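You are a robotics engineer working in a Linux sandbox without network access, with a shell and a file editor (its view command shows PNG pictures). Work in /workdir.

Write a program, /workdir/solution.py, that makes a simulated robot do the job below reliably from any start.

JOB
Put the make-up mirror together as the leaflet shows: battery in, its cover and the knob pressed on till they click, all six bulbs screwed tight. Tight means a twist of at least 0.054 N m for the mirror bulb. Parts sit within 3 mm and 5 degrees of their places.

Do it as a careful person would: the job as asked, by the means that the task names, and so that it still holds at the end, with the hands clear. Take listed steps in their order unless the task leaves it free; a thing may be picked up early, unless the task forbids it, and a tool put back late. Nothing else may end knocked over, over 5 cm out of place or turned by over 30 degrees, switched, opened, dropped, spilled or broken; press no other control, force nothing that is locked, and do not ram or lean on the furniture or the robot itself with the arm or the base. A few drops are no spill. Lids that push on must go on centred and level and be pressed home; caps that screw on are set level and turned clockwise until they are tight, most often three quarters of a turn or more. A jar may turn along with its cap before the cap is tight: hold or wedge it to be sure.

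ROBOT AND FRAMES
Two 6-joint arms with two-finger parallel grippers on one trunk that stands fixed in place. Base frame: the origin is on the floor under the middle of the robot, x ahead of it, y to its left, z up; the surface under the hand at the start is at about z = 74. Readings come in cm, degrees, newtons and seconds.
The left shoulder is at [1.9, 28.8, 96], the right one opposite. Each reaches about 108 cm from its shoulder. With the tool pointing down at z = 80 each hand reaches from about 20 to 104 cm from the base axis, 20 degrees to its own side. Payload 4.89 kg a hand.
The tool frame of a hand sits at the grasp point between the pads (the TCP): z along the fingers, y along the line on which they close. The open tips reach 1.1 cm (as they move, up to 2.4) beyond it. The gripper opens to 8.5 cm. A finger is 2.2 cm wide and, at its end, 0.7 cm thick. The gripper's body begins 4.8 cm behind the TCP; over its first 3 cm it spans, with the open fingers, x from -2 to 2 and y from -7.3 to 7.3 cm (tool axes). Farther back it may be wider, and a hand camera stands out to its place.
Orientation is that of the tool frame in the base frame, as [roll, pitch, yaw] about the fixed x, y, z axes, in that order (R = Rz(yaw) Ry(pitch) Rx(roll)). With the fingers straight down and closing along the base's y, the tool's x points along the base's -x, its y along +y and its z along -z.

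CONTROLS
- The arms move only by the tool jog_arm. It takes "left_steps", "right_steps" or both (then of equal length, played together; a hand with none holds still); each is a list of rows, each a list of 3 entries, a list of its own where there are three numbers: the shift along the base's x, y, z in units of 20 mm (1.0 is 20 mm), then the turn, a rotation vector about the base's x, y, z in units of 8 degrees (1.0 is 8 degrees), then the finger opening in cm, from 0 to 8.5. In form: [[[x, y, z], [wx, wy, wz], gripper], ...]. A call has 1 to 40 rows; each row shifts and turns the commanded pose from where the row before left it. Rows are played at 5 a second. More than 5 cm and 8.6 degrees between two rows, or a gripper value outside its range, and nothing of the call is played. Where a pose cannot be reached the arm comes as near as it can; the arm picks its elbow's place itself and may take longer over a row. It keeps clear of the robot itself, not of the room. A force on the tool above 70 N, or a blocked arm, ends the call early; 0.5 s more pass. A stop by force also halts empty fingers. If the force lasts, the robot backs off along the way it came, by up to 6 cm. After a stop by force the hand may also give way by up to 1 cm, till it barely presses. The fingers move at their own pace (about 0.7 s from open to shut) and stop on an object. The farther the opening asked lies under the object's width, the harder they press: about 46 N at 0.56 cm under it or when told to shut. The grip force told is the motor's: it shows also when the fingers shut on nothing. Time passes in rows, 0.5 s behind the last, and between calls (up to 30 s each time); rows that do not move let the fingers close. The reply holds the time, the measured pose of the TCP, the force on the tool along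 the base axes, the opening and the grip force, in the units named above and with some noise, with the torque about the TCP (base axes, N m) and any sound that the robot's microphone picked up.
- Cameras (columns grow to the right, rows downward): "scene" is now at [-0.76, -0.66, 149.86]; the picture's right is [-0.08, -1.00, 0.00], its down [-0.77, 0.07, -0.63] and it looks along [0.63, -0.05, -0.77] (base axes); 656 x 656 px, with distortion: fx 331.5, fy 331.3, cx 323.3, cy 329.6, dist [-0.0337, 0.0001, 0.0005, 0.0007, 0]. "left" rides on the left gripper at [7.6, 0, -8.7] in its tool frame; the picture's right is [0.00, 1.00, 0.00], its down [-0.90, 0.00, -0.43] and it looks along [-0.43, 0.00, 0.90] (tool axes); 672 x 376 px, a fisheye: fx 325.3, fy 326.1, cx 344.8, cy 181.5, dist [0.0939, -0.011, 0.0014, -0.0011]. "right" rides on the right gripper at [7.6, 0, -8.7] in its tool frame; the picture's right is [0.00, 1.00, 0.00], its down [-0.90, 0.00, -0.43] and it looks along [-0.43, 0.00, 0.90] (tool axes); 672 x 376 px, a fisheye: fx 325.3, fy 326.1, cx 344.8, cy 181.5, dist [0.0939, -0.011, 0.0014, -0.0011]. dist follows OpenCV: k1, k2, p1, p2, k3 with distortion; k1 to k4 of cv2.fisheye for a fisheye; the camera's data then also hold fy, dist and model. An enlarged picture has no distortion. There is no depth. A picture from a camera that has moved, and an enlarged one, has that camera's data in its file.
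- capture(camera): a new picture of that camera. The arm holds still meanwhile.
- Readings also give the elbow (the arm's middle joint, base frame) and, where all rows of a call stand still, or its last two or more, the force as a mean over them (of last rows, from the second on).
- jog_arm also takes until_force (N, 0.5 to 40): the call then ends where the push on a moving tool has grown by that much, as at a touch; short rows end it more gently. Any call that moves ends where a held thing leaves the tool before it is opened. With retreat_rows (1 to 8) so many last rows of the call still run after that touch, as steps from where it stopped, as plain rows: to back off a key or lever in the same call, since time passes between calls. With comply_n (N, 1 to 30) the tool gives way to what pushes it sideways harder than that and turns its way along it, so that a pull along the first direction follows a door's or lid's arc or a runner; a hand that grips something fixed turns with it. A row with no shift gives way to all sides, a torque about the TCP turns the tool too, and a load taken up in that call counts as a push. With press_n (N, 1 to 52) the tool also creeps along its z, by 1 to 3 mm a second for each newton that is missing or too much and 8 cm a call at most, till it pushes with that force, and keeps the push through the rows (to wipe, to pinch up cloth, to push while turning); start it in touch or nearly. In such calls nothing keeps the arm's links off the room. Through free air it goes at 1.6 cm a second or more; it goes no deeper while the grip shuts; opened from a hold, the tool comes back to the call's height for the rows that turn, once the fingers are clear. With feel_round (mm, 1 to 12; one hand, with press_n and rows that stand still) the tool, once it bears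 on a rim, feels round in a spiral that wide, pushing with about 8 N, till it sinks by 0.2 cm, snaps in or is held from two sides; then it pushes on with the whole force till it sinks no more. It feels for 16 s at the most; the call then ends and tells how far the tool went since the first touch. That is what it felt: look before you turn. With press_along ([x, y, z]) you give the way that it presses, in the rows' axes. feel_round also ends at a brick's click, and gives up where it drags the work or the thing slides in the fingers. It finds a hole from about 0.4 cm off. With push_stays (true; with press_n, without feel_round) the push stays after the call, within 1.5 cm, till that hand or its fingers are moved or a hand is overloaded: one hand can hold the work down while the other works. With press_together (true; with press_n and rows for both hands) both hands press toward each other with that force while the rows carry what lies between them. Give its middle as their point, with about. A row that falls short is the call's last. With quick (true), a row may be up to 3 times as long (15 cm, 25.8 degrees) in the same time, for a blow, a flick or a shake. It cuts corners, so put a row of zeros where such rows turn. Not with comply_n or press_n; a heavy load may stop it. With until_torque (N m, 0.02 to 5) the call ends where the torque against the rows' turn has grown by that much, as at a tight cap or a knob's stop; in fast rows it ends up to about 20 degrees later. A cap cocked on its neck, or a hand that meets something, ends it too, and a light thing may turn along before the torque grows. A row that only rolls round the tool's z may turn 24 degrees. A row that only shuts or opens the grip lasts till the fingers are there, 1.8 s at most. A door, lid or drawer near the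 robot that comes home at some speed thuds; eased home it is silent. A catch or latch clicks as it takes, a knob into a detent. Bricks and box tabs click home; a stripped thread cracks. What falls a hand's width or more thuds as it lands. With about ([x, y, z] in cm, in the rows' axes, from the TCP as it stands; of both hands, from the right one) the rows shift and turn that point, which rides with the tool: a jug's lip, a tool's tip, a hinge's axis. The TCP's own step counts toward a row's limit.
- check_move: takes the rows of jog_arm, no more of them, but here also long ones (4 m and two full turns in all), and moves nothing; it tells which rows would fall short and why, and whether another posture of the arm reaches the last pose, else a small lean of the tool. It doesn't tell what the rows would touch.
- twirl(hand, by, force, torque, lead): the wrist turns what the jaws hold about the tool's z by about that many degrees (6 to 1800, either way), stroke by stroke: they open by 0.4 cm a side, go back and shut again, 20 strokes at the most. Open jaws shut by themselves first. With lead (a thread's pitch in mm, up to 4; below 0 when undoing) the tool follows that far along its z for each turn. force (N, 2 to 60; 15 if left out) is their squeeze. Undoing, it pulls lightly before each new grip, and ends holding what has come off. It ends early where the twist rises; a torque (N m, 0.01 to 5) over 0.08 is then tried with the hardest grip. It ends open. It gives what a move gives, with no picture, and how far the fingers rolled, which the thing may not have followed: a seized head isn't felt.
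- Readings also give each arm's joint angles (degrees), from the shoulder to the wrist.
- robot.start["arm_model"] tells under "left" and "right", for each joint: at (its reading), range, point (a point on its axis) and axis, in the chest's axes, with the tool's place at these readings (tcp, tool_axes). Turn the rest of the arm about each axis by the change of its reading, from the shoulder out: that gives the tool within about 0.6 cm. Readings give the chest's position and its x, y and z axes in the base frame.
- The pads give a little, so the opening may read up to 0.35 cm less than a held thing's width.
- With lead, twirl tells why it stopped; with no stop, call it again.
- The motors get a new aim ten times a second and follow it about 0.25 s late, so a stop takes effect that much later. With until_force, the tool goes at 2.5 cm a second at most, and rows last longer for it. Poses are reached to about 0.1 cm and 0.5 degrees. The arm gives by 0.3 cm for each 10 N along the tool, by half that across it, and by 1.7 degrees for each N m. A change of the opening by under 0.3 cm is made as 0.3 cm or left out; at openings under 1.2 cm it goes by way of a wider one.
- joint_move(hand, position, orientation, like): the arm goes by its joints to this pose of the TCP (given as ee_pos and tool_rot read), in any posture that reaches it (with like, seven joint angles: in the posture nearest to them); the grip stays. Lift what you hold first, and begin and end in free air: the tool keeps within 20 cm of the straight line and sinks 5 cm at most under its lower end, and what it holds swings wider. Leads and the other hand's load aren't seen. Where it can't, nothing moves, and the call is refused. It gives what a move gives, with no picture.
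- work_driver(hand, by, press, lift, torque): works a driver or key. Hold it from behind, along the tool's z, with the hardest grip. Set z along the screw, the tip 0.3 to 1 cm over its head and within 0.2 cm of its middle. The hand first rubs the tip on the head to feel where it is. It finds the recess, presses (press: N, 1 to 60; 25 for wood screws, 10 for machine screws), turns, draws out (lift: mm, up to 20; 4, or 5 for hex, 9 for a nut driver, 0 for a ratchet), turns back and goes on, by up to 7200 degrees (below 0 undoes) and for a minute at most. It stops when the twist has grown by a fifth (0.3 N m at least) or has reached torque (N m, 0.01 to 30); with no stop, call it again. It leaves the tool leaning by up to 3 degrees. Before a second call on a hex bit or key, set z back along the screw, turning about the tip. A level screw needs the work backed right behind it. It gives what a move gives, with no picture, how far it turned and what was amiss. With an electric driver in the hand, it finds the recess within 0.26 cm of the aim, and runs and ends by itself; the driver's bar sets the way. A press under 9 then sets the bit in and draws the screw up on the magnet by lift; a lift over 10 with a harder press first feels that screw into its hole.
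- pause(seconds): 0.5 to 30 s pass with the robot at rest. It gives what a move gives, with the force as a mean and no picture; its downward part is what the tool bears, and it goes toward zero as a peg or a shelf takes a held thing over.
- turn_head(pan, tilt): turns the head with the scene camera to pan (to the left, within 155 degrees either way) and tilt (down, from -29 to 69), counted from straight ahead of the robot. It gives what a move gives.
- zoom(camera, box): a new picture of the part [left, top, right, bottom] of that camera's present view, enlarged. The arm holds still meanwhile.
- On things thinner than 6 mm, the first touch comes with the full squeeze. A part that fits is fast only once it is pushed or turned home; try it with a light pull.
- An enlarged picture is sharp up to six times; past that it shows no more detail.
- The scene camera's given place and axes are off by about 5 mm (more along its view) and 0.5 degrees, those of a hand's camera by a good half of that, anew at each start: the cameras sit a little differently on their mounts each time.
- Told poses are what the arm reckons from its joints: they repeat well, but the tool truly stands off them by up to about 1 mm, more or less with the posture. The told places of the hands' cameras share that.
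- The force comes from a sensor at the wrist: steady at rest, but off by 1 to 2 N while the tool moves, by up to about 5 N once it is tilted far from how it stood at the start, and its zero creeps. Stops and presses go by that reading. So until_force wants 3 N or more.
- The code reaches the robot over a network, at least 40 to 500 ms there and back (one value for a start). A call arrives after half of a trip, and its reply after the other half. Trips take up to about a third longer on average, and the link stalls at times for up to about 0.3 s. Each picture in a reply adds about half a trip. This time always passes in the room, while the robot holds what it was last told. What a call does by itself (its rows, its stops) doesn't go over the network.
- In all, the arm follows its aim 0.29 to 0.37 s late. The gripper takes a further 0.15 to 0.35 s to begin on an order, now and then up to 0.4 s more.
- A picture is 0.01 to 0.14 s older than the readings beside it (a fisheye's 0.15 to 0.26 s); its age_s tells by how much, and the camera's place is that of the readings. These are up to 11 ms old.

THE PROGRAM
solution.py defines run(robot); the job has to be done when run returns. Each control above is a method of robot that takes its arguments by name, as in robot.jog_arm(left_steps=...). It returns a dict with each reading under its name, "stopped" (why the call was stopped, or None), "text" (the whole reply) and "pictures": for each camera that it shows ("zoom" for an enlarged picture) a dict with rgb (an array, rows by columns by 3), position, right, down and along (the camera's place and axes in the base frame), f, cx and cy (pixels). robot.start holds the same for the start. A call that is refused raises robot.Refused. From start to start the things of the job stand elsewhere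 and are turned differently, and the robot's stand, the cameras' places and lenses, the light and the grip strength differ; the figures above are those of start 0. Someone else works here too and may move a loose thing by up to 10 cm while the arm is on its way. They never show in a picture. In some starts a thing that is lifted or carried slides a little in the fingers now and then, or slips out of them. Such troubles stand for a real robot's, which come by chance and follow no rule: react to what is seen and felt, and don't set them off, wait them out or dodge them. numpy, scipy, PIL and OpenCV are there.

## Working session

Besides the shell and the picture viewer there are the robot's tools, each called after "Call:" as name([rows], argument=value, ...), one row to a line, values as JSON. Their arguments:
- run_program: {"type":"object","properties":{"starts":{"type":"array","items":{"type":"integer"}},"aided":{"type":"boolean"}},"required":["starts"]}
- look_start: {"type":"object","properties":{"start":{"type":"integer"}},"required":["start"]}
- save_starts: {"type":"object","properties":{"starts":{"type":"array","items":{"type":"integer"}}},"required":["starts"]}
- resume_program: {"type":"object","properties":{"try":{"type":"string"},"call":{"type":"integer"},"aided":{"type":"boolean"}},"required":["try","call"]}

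Start 0 reads:
clock: 0.0
left_ee_pos: [54.6, 12.89, 107.27]
left_tool_rot: [-180.0, 0.0, -180.0]
left_ft_force: [0.0, 0.0, 0.0]
left_wrist_torque: [0.0, 0.0, 0.0]
left_opening: 8.53
left_gripper_force: 0.3
left_joint angles: [17.2, 8.6, 0.0, 91.0, 99.6, 90.0, 17.3]
left_elbow: [11.91, 39.41, 137.99]
right_ee_pos: [66.68, -29.03, 103.93]
right_tool_rot: [179.9, 0.0, 180.0]
right_ft_force: [0.0, 0.0, 0.0]
right_wrist_torque: [0.0, 0.0, 0.0]
right_opening: 8.53
right_gripper_force: 0.0
right_joint angles: [-0.4, 16.9, 0.0, 85.7, 102.6, 89.9, -0.4]
right_elbow: [18.31, -41.39, 136.71]
chest position: [-0.02, -0.01, 96.01]
chest axes: [[1.0, -0.0002, 0.0], [0.0002, 1.0, 0.0], [0.0, 0.0, 1.0]]
head pan, tilt: [-4.8, 50.6]
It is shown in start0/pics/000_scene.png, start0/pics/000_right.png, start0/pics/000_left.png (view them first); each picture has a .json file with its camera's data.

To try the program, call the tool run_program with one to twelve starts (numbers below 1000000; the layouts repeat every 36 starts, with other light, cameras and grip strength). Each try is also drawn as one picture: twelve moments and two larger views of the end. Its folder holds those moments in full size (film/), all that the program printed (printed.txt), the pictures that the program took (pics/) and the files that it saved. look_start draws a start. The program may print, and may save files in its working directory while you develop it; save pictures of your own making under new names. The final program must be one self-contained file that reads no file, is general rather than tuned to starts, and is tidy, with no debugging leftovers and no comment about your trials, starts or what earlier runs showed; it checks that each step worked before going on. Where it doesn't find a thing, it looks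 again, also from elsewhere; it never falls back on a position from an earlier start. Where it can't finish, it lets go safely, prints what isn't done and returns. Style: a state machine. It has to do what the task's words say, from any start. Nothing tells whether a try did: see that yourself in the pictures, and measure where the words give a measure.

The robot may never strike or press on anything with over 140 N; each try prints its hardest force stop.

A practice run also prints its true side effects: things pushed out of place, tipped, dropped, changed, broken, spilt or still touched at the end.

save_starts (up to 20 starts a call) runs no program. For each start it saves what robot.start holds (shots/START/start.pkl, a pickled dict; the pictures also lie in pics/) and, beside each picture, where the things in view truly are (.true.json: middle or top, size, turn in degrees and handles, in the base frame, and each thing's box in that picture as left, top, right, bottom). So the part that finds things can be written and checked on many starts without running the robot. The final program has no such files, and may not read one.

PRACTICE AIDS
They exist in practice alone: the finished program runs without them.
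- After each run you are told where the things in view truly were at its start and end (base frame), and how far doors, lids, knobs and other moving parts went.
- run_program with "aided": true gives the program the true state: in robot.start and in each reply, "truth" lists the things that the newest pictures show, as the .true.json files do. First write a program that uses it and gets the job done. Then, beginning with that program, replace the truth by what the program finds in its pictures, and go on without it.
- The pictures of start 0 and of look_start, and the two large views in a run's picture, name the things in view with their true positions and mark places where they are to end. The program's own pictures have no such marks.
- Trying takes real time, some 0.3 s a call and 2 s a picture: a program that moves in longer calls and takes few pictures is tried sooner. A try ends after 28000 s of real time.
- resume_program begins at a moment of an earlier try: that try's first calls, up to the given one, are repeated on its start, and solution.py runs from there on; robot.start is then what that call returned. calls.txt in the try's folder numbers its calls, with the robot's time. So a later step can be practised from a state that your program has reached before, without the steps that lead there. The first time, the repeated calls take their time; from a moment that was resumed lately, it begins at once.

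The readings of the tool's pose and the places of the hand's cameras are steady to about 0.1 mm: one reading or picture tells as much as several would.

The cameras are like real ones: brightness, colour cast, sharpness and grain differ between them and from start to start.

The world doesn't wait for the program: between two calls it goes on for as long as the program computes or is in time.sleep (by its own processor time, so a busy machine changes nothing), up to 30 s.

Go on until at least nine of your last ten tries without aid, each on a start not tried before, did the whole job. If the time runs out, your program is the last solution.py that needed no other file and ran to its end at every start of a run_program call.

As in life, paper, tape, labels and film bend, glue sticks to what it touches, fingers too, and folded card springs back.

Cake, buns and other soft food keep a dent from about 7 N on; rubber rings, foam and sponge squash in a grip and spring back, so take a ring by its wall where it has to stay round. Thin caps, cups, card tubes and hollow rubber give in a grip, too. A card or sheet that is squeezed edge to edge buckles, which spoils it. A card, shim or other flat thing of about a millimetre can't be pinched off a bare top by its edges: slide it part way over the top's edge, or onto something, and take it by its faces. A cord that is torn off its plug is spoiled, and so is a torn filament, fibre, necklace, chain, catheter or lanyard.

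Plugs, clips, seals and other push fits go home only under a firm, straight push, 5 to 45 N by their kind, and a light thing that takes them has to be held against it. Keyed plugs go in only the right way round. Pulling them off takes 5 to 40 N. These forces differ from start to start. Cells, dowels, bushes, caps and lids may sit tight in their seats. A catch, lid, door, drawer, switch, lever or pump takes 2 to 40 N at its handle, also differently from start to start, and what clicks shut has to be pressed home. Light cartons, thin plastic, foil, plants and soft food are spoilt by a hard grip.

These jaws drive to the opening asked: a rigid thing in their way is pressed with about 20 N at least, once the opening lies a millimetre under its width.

```bash
cd /workdir; ls -laR . | head -50; cat start0/pics/*.json; nproc; python3 -V; pip list 2>/dev/null
```

```text
.:
total 16
drwxr-xr-x  4 agent agent 4096 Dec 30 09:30 .
drwxr-xr-x 22 root  root  4096 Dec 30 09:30 ..
drwxr-xr-x  2 agent agent 4096 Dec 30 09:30 pics
drwxr-xr-x  3 agent agent 4096 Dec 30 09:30 start0

./pics:
total 8
drwxr-xr-x 2 agent agent 4096 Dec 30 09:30 .
drwxr-xr-x 4 agent agent 4096 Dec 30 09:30 ..

./start0:
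total 12
drwxr-xr-x 3 agent agent 4096 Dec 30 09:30 .
drwxr-xr-x 4 agent agent 4096 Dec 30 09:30 ..
drwxr-xr-x 2 agent agent 4096 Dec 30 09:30 pics

./start0/pics:
total 1292
drwxr-xr-x 2 agent agent   4096 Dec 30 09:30 .
drwxr-xr-x 3 agent agent   4096 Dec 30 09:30 ..
-rw-r--r-- 1 agent agent    267 Jan  1  1970 000_left.json
-rw-r--r-- 1 agent agent 405953 Jan  1  1970 000_left.png
-rw-r--r-- 1 agent agent    267 Jan  1  1970 000_right.json
-rw-r--r-- 1 agent agent 416218 Jan  1  1970 000_right.png
-rw-r--r-- 1 agent agent    275 Jan  1  1970 000_scene.json
-rw-r--r-- 1 agent agent 474593 Jan  1  1970 000_scene.png
{"position": [47.0, 12.9, 115.85], "right": [-0.0006, 1.0, 0.0004], "down": [0.9032, 0.0003, 0.4292], "along": [0.4292, 0.0005, -0.9032], "f": 325.3, "cx": 344.8, "cy": 181.5, "fy": 326.1, "dist": [0.0939, -0.011, 0.0014, -0.0011], "model": "fisheye", "age_s": 0.237}{"position": [59.13, -29.02, 112.6], "right": [-0.0, 1.0, 0.0015], "down": [0.9031, -0.0006, 0.4293], "along": [0.4293, 0.0012, -0.9031], "f": 325.3, "cx": 344.8, "cy": 181.5, "fy": 326.1, "dist": [0.0939, -0.011, 0.0014, -0.0011], "model": "fisheye", "age_s": 0.161}{"position": [-0.76, -0.66, 149.86], "right": [-0.0846, -0.9964, 0.0], "down": [-0.7698, 0.0653, -0.6349], "along": [0.6327, -0.0537, -0.7726], "f": 331.5, "cx": 323.3, "cy": 329.6, "fy": 331.3, "dist": [-0.0337, 0.0001, 0.0005, 0.0007, 0], "model": "radial", "age_s": 0.036}2
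Python 3.13.15
```

View /workdir/start0/pics/000_scene.png

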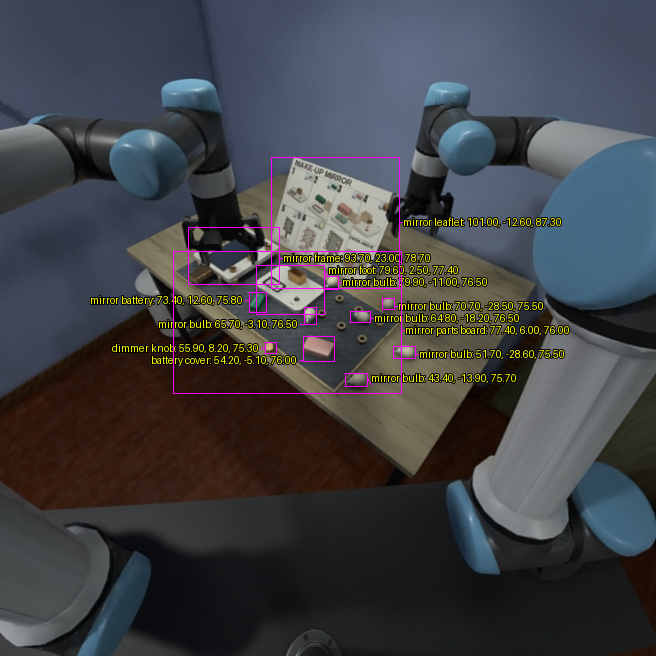

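View /workdir/start0/pics/000_right.png

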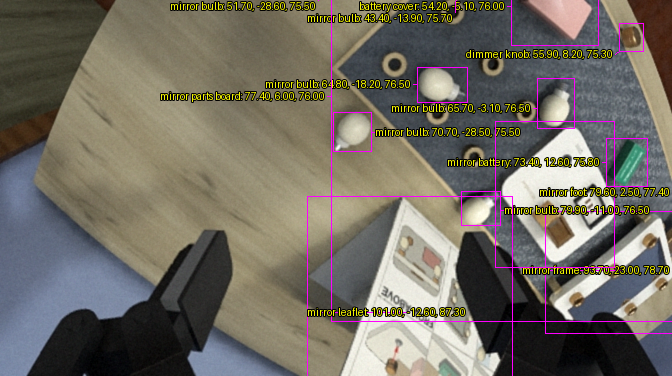

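View /workdir/start0/pics/000_left.png

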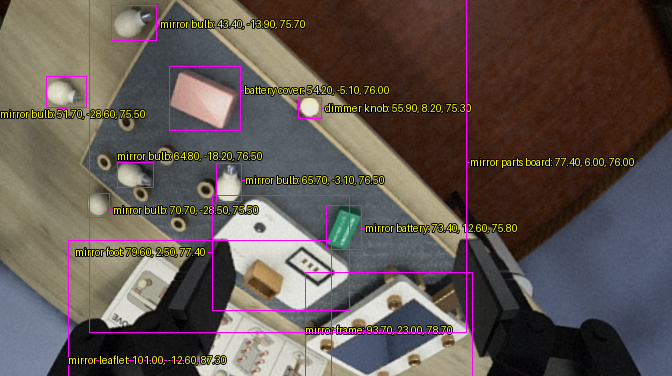

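Call:
save_starts(starts=[0,1,2,3,4,5,6,7,8,9,10,11,12,13,14,15,16,17,18,19])

```text
shots/0: start.pkl, pics/000_scene.true.json, pics/000_right.true.json, pics/000_left.true.json
shots/1: start.pkl, pics/000_scene.true.json, pics/000_right.true.json, pics/000_left.true.json
shots/2: start.pkl, pics/000_scene.true.json, pics/000_right.true.json, pics/000_left.true.json
shots/3: start.pkl, pics/000_scene.true.json, pics/000_right.true.json, pics/000_left.true.json
shots/4: start.pkl, pics/000_scene.true.json, pics/000_right.true.json, pics/000_left.true.json
shots/5: start.pkl, pics/000_scene.true.json, pics/000_right.true.json, pics/000_left.true.json
shots/6: start.pkl, pics/000_scene.true.json, pics/000_right.true.json, pics/000_left.true.json
shots/7: start.pkl, pics/000_scene.true.json, pics/000_right.true.json, pics/000_left.true.json
shots/8: start.pkl, pics/000_scene.true.json, pics/000_right.true.json, pics/000_left.true.json
shots/9: start.pkl, pics/000_scene.true.json, pics/000_right.true.json, pics/000_left.true.json
shots/10: start.pkl, pics/000_scene.true.json, pics/000_right.true.json, pics/000_left.true.json
shots/11: start.pkl, pics/000_scene.true.json, pics/000_right.true.json, pics/000_left.true.json
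shots/12: start.pkl, pics/000_scene.true.json, pics/000_right.true.json, pics/000_left.true.json
shots/13: start.pkl, pics/000_scene.true.json, pics/000_right.true.json, pics/000_left.true.json
shots/14: start.pkl, pics/000_scene.true.json, pics/000_right.true.json, pics/000_left.true.json
shots/15: start.pkl, pics/000_scene.true.json, pics/000_right.true.json, pics/000_left.true.json
shots/16: start.pkl, pics/000_scene.true.json, pics/000_right.true.json, pics/000_left.true.json
shots/17: start.pkl, pics/000_scene.true.json, pics/000_right.true.json, pics/000_left.true.json
shots/18: start.pkl, pics/000_scene.true.json, pics/000_right.true.json, pics/000_left.true.json
shots/19: start.pkl, pics/000_scene.true.json, pics/000_right.true.json, pics/000_left.true.json
```

```bash
cd /workdir; cat > solution.py <<'EOF'
import numpy as np, json
def run(robot):
    s = robot.start
    print(s.keys())
    for k,v in s.items():
        if k!='pictures': print(k, v)
    r = robot.zoom(camera='scene', box=[270,150,400,280])
    print(r['text'])
    print({k:(v if k!='rgb' else v.shape) for k,v in r['pictures']['zoom'].items()})
    r = robot.zoom(camera='scene', box=[180,210,330,360])
    r = robot.zoom(camera='scene', box=[280,260,430,410])
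EOF
```

```text
(no output)
```

Call:
run_program(starts=[0], aided=true)

```text
start 0: the program ran to its end; ended at 1 s after 3 calls; force stops 0; side effects: none; picture: runs/002_start0/film.png
truly, at the start (base frame, cm): mirror battery middle [73.4, 12.6, 75.8], turned -20.0 degrees; mirror frame middle [93.7, 23.0, 78.7], turned -135.0 degrees; battery cover middle [54.2, -5.1, 76.0], turned 63.0 degrees; dimmer knob middle [55.9, 8.2, 75.3], turned -31.0 degrees; mirror bulb middle [65.7, -3.1, 76.5], turned 74.0 degrees; mirror bulb middle [43.4, -13.9, 75.7], turned 101.0 degrees; mirror bulb middle [64.8, -18.2, 76.5], turned 159.0 degrees; mirror bulb middle [79.9, -11.0, 76.5], turned -134.0 degrees; mirror bulb middle [70.7, -28.5, 75.5], turned -7.0 degrees; mirror bulb middle [51.7, -28.6, 75.5], turned -32.0 degrees; mirror parts board middle [77.4, 6.0, 76.0], turned -135.0 degrees; mirror foot middle [79.6, 2.5, 77.4], turned -135.0 degrees; mirror leaflet middle [101.0, -12.6, 87.3], turned -133.0 degrees
truly, at the end (base frame, cm): mirror battery middle [73.4, 12.6, 75.8], turned -20.0 degrees; mirror frame middle [93.7, 23.0, 78.7], turned -135.0 degrees; battery cover middle [54.2, -5.1, 76.0], turned 63.0 degrees; dimmer knob middle [55.9, 8.2, 75.3], turned -31.0 degrees; mirror bulb middle [65.7, -3.1, 76.5], turned 74.0 degrees; mirror bulb middle [43.4, -13.9, 75.7], turned 101.0 degrees; mirror bulb middle [64.8, -18.2, 76.5], turned 159.0 degrees; mirror bulb middle [79.9, -11.0, 76.5], turned -134.0 degrees; mirror bulb middle [70.7, -28.5, 75.5], turned -7.0 degrees; mirror bulb middle [51.7, -28.6, 75.5], turned -32.0 degrees; mirror parts board middle [77.4, 6.0, 76.0], turned -135.0 degrees; mirror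 foot middle [79.6, 2.5, 77.4], turned -135.0 degrees; mirror leaflet middle [101.0, -12.6, 87.3], turned -133.0 degrees
bulb', 'centre': [79.9, -11.0, 76.5], 'size': [3.4, 3.4, 5.5], 'yaw': -134.0, 'tilt': 90, 'foot_top_z': [74.2, 78.8]}, {'name': 'mirror bulb', 'centre': [70.7, -28.5, 75.5], 'size': [3.4, 3.4, 5.5], 'yaw': -7.0, 'tilt': 69, 'foot_top_z': [72.7, 78.4]}, {'name': 'mirror bulb', 'centre': [51.7, -28.6, 75.5], 'size': [3.4, 3.4, 5.5], 'yaw': -32.0, 'tilt': 69, 'foot_top_z': [72.6, 78.5]}, {'name': 'mirror parts board', 'centre': [77.4, 6.0, 76.0], 'size': [72.0, 32.0, 4.0], 'yaw': -135.0, 'tilt': 0, 'foot_top_z': [74.0, 78.0]}, {'name': 'mirror foot', 'centre': [79.6, 2.5, 77.4], 'size': [20.0, 13.5, 5.2], 'yaw': -135.0, 'tilt': 0, 'foot_top_z': [74.8, 80.0]}, {'name': 'mirror leaflet', 'centre': [101.0, -12.6, 87.3], 'size': [42.0, 19.3, 26.5], 'yaw': -133.0, 'tilt': 0, 'foot_top_z': [74.0, 100.5]}]
arm_model {'left': {'at': [17.24, 8.65, 0.0, 90.98, 99.61, 90.01, 17.29], 'range': [[-170.0, 170.0], [-95.0, 112.0], [0.0, 0.0], [2.0, 164.0], [-66.0, 273.0], [-170.0, 170.0], [-175.0, 175.0]], 'point': [[6.0, 42.0, 0.0], [1.91, 28.82, 0.0], [1.91, 28.82, 0.0], [11.89, 39.44, 42.02], [48.81, 27.98, 35.46], [45.04, 15.85, 35.46], [54.59, 12.89, 25.46]], 'axis': [[0.0, 0.0, -1.0], [0.2964, 0.9551, 0.0], [0.0, 0.0, 0.0], [0.2964, 0.9551, 0.0], [-0.2964, -0.9551, 0.0], [0.9551, -0.2964, -0.0003], [0.0003, -0.0002, 1.0]], 'slides': [False, False, False, False, False, False, False], 'tcp': [54.58, 12.89, 11.25], 'tool_axes': [[-1.0, -0.0009, 0.0003], [-0.0009, 1.0, 0.0002], [-0.0003, 0.0002, -1.0]]}, 'right': {'at': [-0.42, 16.87, 0.0, 85.73, 102.59, 89.94, -0.44], 'range': [[-170.0, 170.0], [-95.0, 112.0], [0.0, 0.0], [2.0, 164.0], [-66.0, 273.0], [-170.0, 170.0],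 [-175.0, 175.0]], 'point': [[6.0, -42.0, 0.0], [6.1, -28.2, 0.0], [6.1, -28.2, 0.0], [18.34, -41.39, 40.67], [56.6, -41.67, 32.12], [56.69, -28.97, 32.12], [66.69, -29.03, 22.12]], 'axis': [[0.0, 0.0, 1.0], [0.0073, 1.0, 0.0], [0.0, 0.0, 0.0], [0.0073, 1.0, 0.0], [-0.0073, -1.0, 0.0], [-1.0, 0.0073, 0.0001], [-0.0001, 0.0011, -1.0]], 'slides': [False, False, False, False, False, False, False], 'tcp': [66.69, -29.02, 7.91], 'tool_axes': [[-1.0, -0.0004, 0.0001], [-0.0004, 1.0, 0.0011], [-0.0001, 0.0011, -1.0]]}}
4.96 times; it has an f, cx and cy of its own
{'position': array([ -0.76,  -0.66, 149.86]), 'right': array([-0.0843, -0.9964,  0.    ]), 'down': array([-0.7698,  0.0651, -0.6349]), 'along': array([ 0.6327, -0.0536, -0.7726]), 'f': 1644.1, 'cx': 269.5, 'cy': 902.5, 'age_s': 0.029, 'rgb': (656, 656, 3)}
```

```bash
cd /workdir; ls -R runs | head -50; cat runs/002_start0/printed.txt; cat runs/002_start0/calls.txt; ls -R shots/0; cat shots/0/pics/000_scene.true.json
```

```text
runs:
002_start0

runs/002_start0:
calls.txt
film
film.png
pics
printed.txt
solution.py

runs/002_start0/film:
00_0s.png
01_0s.png
02_0s.png
03_0s.png
04_0s.png
05_0s.png
06_1s.png
07_1s.png
08_1s.png
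09_1s.png
10_1s.png
11_1s.png

runs/002_start0/pics:
000_left.json
000_left.png
000_right.json
000_right.png
000_scene.json
000_scene.png
001_zoom.json
001_zoom.png
002_zoom.json
002_zoom.png
003_zoom.json
003_zoom.png
dict_keys(['stopped', 'text', 'clock', 'left_ee_pos', 'left_tool_rot', 'left_ft_force', 'left_wrist_torque', 'left_opening', 'left_gripper_force', 'left_joint angles', 'left_elbow', 'right_ee_pos', 'right_tool_rot', 'right_ft_force', 'right_wrist_torque', 'right_opening', 'right_gripper_force', 'right_joint angles', 'right_elbow', 'chest position', 'chest axes', 'head pan, tilt', 'truth', 'pictures', 'arm_model'])
stopped None
text clock: 0.0
left_ee_pos: [54.6, 12.89, 107.27]
left_tool_rot: [-180.0, 0.0, -180.0]
left_ft_force: [0.0, 0.0, 0.0]
left_wrist_torque: [0.0, 0.0, 0.0]
left_opening: 8.53
left_gripper_force: 0.3
left_joint angles: [17.2, 8.6, 0.0, 91.0, 99.6, 90.0, 17.3]
left_elbow: [11.91, 39.41, 137.99]
right_ee_pos: [66.68, -29.03, 103.93]
right_tool_rot: [179.9, 0.0, 180.0]
right_ft_force: [0.0, 0.0, 0.0]
right_wrist_torque: [0.0, 0.0, 0.0]
right_opening: 8.53
right_gripper_force: 0.0
right_joint angles: [-0.4, 16.9, 0.0, 85.7, 102.6, 89.9, -0.4]
right_elbow: [18.31, -41.39, 136.71]
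chest position: [-0.02, -0.01, 96.01]
chest axes: [[1.0, -0.0002, 0.0], [0.0002, 1.0, 0.0], [0.0, 0.0, 1.0]]
head pan, tilt: [-4.8, 50.6]
clock 0.0
left_ee_pos [54.6, 12.89, 107.27]
left_tool_rot [-180.0, 0.0, -180.0]
left_ft_force [0.0, 0.0, 0.0]
left_wrist_torque [0.0, 0.0, 0.0]
left_opening 8.53
left_gripper_force 0.3
left_joint angles [17.2, 8.6, 0.0, 91.0, 99.6, 90.0, 17.3]
left_elbow [11.91, 39.41, 137.99]
right_ee_pos [66.68, -29.03, 103.93]
right_tool_rot [179.9, 0.0, 180.0]
right_ft_force [0.0, 0.0, 0.0]
right_wrist_torque [0.0, 0.0, 0.0]
right_opening 8.53
right_gripper_force 0.0
right_joint angles [-0.4, 16.9, 0.0, 85.7, 102.6, 89.9, -0.4]
right_elbow [18.31, -41.39, 136.71]
chest position [-0.02, -0.01, 96.01]
chest axes [[1.0, -0.0002, 0.0], [0.0002, 1.0, 0.0], [0.0, 0.0, 1.0]]
head pan, tilt [-4.8, 50.6]
truth [{'name': 'mirror battery', 'centre': [73.4, 12.6, 75.8], 'size': [6.2, 3.2, 2.0], 'yaw': -20.0, 'tilt': 0, 'foot_top_z': [74.8, 76.8]}, {'name': 'mirror frame', 'centre': [93.7, 23.0, 78.7], 'size': [20.0, 30.0, 3.0], 'yaw': -135.0, 'tilt': 0, 'foot_top_z': [77.2, 80.2]}, {'name': 'battery cover', 'centre': [54.2, -5.1, 76.0], 'size': [7.7, 4.7, 2.5], 'yaw': 63.0, 'tilt': 0, 'foot_top_z': [74.8, 77.3]}, {'name': 'dimmer knob', 'centre': [55.9, 8.2, 75.3], 'size': [2.6, 2.6, 1.7], 'yaw': -31.0, 'tilt': 28, 'foot_top_z': [73.9, 76.8]}, {'name': 'mirror bulb', 'centre': [65.7, -3.1, 76.5], 'size': [3.4, 3.4, 5.5], 'yaw': 74.0, 'tilt': 90, 'foot_top_z': [74.1, 78.9]}, {'name': 'mirror bulb', 'centre': [43.4, -13.9, 75.7], 'size': [3.4, 3.4, 5.5], 'yaw': 101.0, 'tilt': 90, 'foot_top_z': [74.0, 77.4]}, {'name': 'mirror bulb', 'centre': [64.8, -18.2, 76.5], 'size': [3.4, 3.4, 5.5], 'yaw': 159.0, 'tilt': 90, 'foot_top_z': [74.5, 78.5]}, {'name': 'mirror bulb',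 'centre': [79.9, -11.0, 76.5], 'size': [3.4, 3.4, 5.5], 'yaw': -134.0, 'tilt': 90, 'foot_top_z': [74.2, 78.8]}, {'name': 'mirror bulb', 'centre': [70.7, -28.5, 75.5], 'size': [3.4, 3.4, 5.5], 'yaw': -7.0, 'tilt': 69, 'foot_top_z': [72.7, 78.4]}, {'name': 'mirror bulb', 'centre': [51.7, -28.6, 75.5], 'size': [3.4, 3.4, 5.5], 'yaw': -32.0, 'tilt': 69, 'foot_top_z': [72.6, 78.5]}, {'name': 'mirror parts board', 'centre': [77.4, 6.0, 76.0], 'size': [72.0, 32.0, 4.0], 'yaw': -135.0, 'tilt': 0, 'foot_top_z': [74.0, 78.0]}, {'name': 'mirror foot', 'centre': [79.6, 2.5, 77.4], 'size': [20.0, 13.5, 5.2], 'yaw': -135.0, 'tilt': 0, 'foot_top_z': [74.8, 80.0]}, {'name': 'mirror leaflet', 'centre': [101.0, -12.6, 87.3], 'size': [42.0, 19.3, 26.5], 'yaw': -133.0, 'tilt': 0, 'foot_top_z': [74.0, 100.5]}]
arm_model {'left': {'at': [17.24, 8.65, 0.0, 90.98, 99.61, 90.01, 17.29], 'range': [[-170.0, 170.0], [-95.0, 112.0], [0.0, 0.0], [2.0, 164.0], [-66.0, 273.0], [-170.0, 170.0], [-175.0, 175.0]], 'point': [[6.0, 42.0, 0.0], [1.91, 28.82, 0.0], [1.91, 28.82, 0.0], [11.89, 39.44, 42.02], [48.81, 27.98, 35.46], [45.04, 15.85, 35.46], [54.59, 12.89, 25.46]], 'axis': [[0.0, 0.0, -1.0], [0.2964, 0.9551, 0.0], [0.0, 0.0, 0.0], [0.2964, 0.9551, 0.0], [-0.2964, -0.9551, 0.0], [0.9551, -0.2964, -0.0003], [0.0003, -0.0002, 1.0]], 'slides': [False, False, False, False, False, False, False], 'tcp': [54.58, 12.89, 11.25], 'tool_axes': [[-1.0, -0.0009, 0.0003], [-0.0009, 1.0, 0.0002], [-0.0003, 0.0002, -1.0]]}, 'right': {'at': [-0.42, 16.87, 0.0, 85.73, 102.59, 89.94, -0.44], 'range': [[-170.0, 170.0], [-95.0, 112.0], [0.0, 0.0], [2.0, 164.0], [-66.0, 273.0], [-170.0, 170.0], [-175.0, 175.0]], 'point': [[6.0, -42.0, 0.0], [6.1, -28.2, 0.0], [6.1, -28.2, 0.0], [18.34, -41.39, 40.67], [56.6, -41.67, 32.12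], [56.69, -28.97, 32.12], [66.69, -29.03, 22.12]], 'axis': [[0.0, 0.0, 1.0], [0.0073, 1.0, 0.0], [0.0, 0.0, 0.0], [0.0073, 1.0, 0.0], [-0.0073, -1.0, 0.0], [-1.0, 0.0073, 0.0001], [-0.0001, 0.0011, -1.0]], 'slides': [False, False, False, False, False, False, False], 'tcp': [66.69, -29.02, 7.91], 'tool_axes': [[-1.0, -0.0004, 0.0001], [-0.0004, 1.0, 0.0011], [-0.0001, 0.0011, -1.0]]}}
4.96 times; it has an f, cx and cy of its own
{'position': array([ -0.76,  -0.66, 149.86]), 'right': array([-0.0843, -0.9964,  0.    ]), 'down': array([-0.7698,  0.0651, -0.6349]), 'along': array([ 0.6327, -0.0536, -0.7726]), 'f': 1644.1, 'cx': 269.5, 'cy': 902.5, 'age_s': 0.029, 'rgb': (656, 656, 3)}
1 0.2 s zoom
2 0.6 s zoom
3 1.0 s zoom
shots/0:
pics
start.pkl

shots/0/pics:
000_left.json
000_left.png
000_left.true.json
000_right.json
000_right.png
000_right.true.json
000_scene.json
000_scene.png
000_scene.true.json
{"time_s": 0.0, "things": [{"name": "mirror battery", "centre": [73.4, 12.6, 75.8], "size": [6.2, 3.2, 2.0], "yaw": -20.0, "tilt": 0, "foot_top_z": [74.8, 76.8], "box": [249, 292, 266, 312]}, {"name": "mirror frame", "centre": [93.7, 23.0, 78.7], "size": [20.0, 30.0, 3.0], "yaw": -135.0, "tilt": 0, "foot_top_z": [77.2, 80.2], "box": [188, 227, 279, 284]}, {"name": "battery cover", "centre": [54.2, -5.1, 76.0], "size": [7.7, 4.7, 2.5], "yaw": 63.0, "tilt": 0, "foot_top_z": [74.8, 77.3], "box": [303, 336, 334, 361]}, {"name": "dimmer knob", "centre": [55.9, 8.2, 75.3], "size": [2.6, 2.6, 1.7], "yaw": -31.0, "tilt": 28, "foot_top_z": [73.9, 76.8], "box": [265, 342, 276, 353]}, {"name": "mirror bulb", "centre": [65.7, -3.1, 76.5], "size": [3.4, 3.4, 5.5], "yaw": 74.0, "tilt": 90, "foot_top_z": [74.1, 78.9], "box": [304, 307, 316, 324]}, {"name": "mirror bulb", "centre": [43.4, -13.9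, 75.7], "size": [3.4, 3.4, 5.5], "yaw": 101.0, "tilt": 90, "foot_top_z": [74.0, 77.4], "box": [345, 373, 367, 386]}, {"name": "mirror bulb", "centre": [64.8, -18.2, 76.5], "size": [3.4, 3.4, 5.5], "yaw": 159.0, "tilt": 90, "foot_top_z": [74.5, 78.5], "box": [350, 311, 370, 322]}, {"name": "mirror bulb", "centre": [79.9, -11.0, 76.5], "size": [3.4, 3.4, 5.5], "yaw": -134.0, "tilt": 90, "foot_top_z": [74.2, 78.8], "box": [324, 276, 338, 289]}, {"name": "mirror bulb", "centre": [70.7, -28.5, 75.5], "size": [3.4, 3.4, 5.5], "yaw": -7.0, "tilt": 69, "foot_top_z": [72.7, 78.4], "box": [382, 298, 394, 309]}, {"name": "mirror bulb", "centre": [51.7, -28.6, 75.5], "size": [3.4, 3.4, 5.5], "yaw": -32.0, "tilt": 69, "foot_top_z": [72.6, 78.5], "box": [393, 346, 415, 358]}, {"name": "mirror parts board", "centre": [77.4, 6.0, 76.0], "size": [72.0, 32.0, 4.0], "yaw": -135.0, "tilt": 0, "foot_top_z": [74.0, 78.0], "box": [173, 251, 401, 393]}, {"name": "mirror foot", "centre": [79.6, 2.5, 77.4], "size": [20.0, 13.5, 5.2], "yaw": -135.0, "tilt": 0, "foot_top_z": [74.8, 80.0], "box": [256, 265, 324, 314]}, {"name": "mirror leaflet", "centre": [101.0, -12.6, 87.3], "size": [42.0, 19.3, 26.5], "yaw": -133.0, "tilt": 0, "foot_top_z": [74.0, 100.5], "box": [271, 157, 399, 288]}]}
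```

View /workdir/runs/002_start0/pics/001_zoom.png

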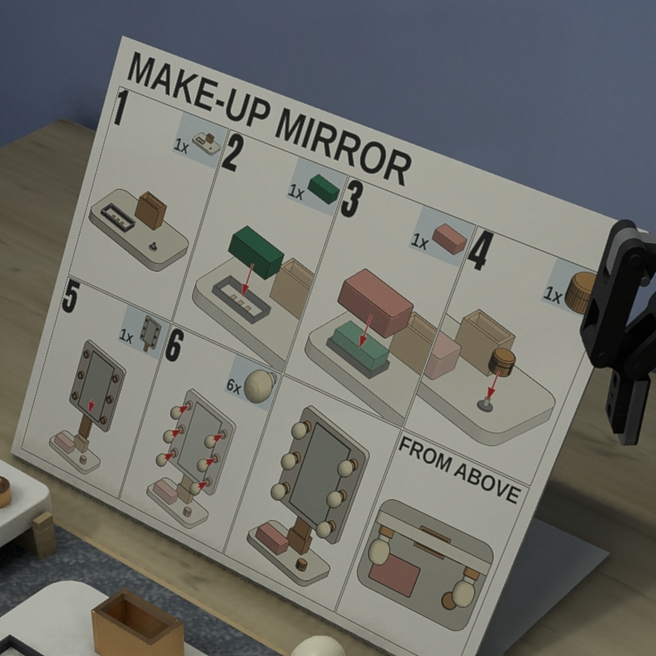

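View /workdir/runs/002_start0/pics/002_zoom.png

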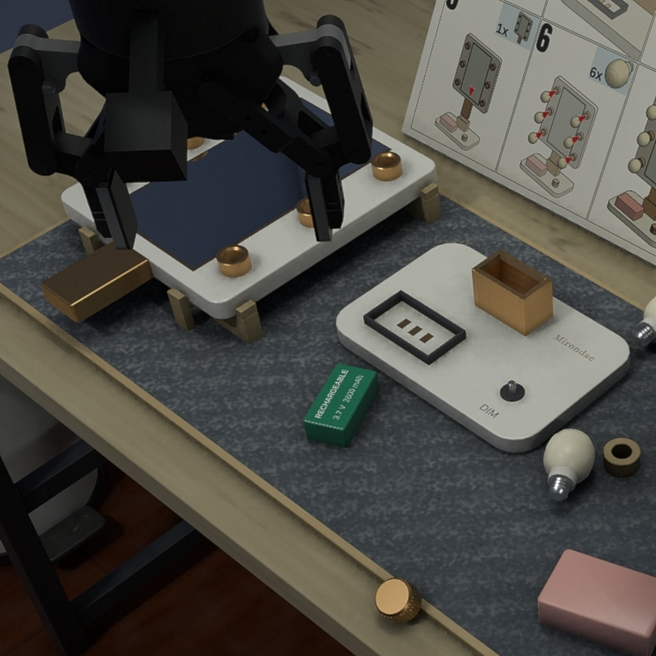

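View /workdir/runs/002_start0/pics/003_zoom.png

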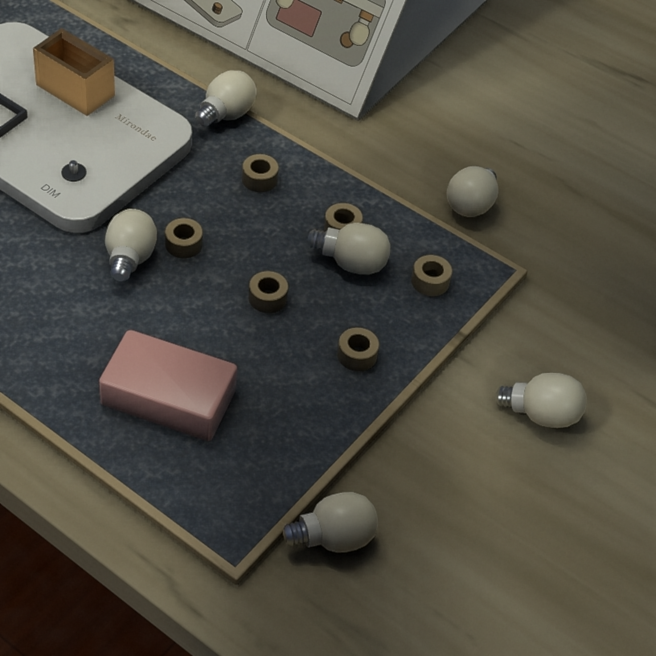

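View /workdir/runs/002_start0/film.png

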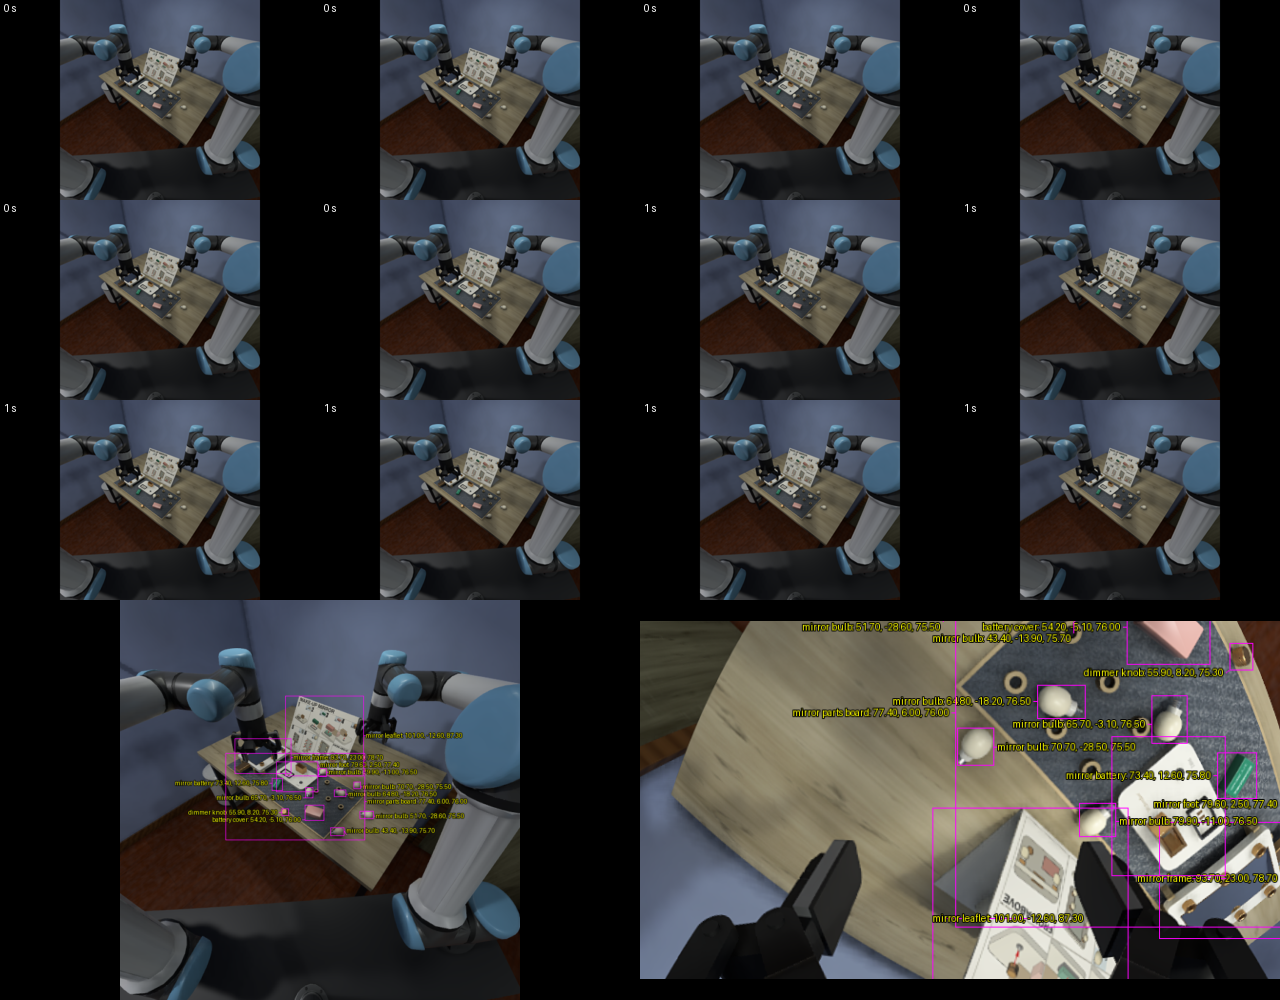

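```bash
cd /workdir; cat > t1.py <<'EOF'
import pickle, json, numpy as np, cv2
ims=[]
for s in range(20):
    d=pickle.load(open(f'shots/{s}/start.pkl','rb'))
    im=d['pictures']['scene']['rgb'][:,:,::-1].copy()
    cv2.putText(im,str(s),(10,40),0,1.3,(0,255,255),2)
    ims.append(im[:500])
    print('---',s,d['left_ee_pos'],d['right_ee_pos'],d['head pan, tilt'],d['chest position'], d['pictures']['scene']['position'])
    T=json.load(open(f'shots/{s}/pics/000_scene.true.json'))['things']
    for t in T: print('   ',t['name'],t['centre'],t['size'],t['yaw'],t['tilt'])
for k in range(0,20,6):
    a=ims[k:k+6]
    while len(a)<6:a.append(np.zeros_like(ims[0]))
    cv2.imwrite(f'sheet{k}.png',np.vstack([np.hstack(a[:3]),np.hstack(a[3:])]))
EOF
python3 t1.py
```

```text
--- 0 [54.6, 12.89, 107.27] [66.68, -29.03, 103.93] [-4.8, 50.6] [-0.02, -0.01, 96.01] [ -0.76  -0.66 149.86]
    mirror battery [73.4, 12.6, 75.8] [6.2, 3.2, 2.0] -20.0 0
    mirror frame [93.7, 23.0, 78.7] [20.0, 30.0, 3.0] -135.0 0
    battery cover [54.2, -5.1, 76.0] [7.7, 4.7, 2.5] 63.0 0
    dimmer knob [55.9, 8.2, 75.3] [2.6, 2.6, 1.7] -31.0 28
    mirror bulb [65.7, -3.1, 76.5] [3.4, 3.4, 5.5] 74.0 90
    mirror bulb [43.4, -13.9, 75.7] [3.4, 3.4, 5.5] 101.0 90
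    mirror bulb [64.8, -18.2, 76.5] [3.4, 3.4, 5.5] 159.0 90
    mirror bulb [79.9, -11.0, 76.5] [3.4, 3.4, 5.5] -134.0 90
    mirror bulb [70.7, -28.5, 75.5] [3.4, 3.4, 5.5] -7.0 69
    mirror bulb [51.7, -28.6, 75.5] [3.4, 3.4, 5.5] -32.0 69
    mirror parts board [77.4, 6.0, 76.0] [72.0, 32.0, 4.0] -135.0 0
    mirror foot [79.6, 2.5, 77.4] [20.0, 13.5, 5.2] -135.0 0
    mirror leaflet [101.0, -12.6, 87.3] [42.0, 19.3, 26.5] -133.0 0Traceback (most recent call last):
  File "/workdir/t1.py", line 8, in <module>
    print('---',s,d['left_ee_pos'],d['right_ee_pos'],d['head pan, tilt'],d['chest position'], d['pictures']['scene']['position'])
                                                     ~^^^^^^^^^^^^^^^^^^
KeyError: 'head pan, tilt'
```

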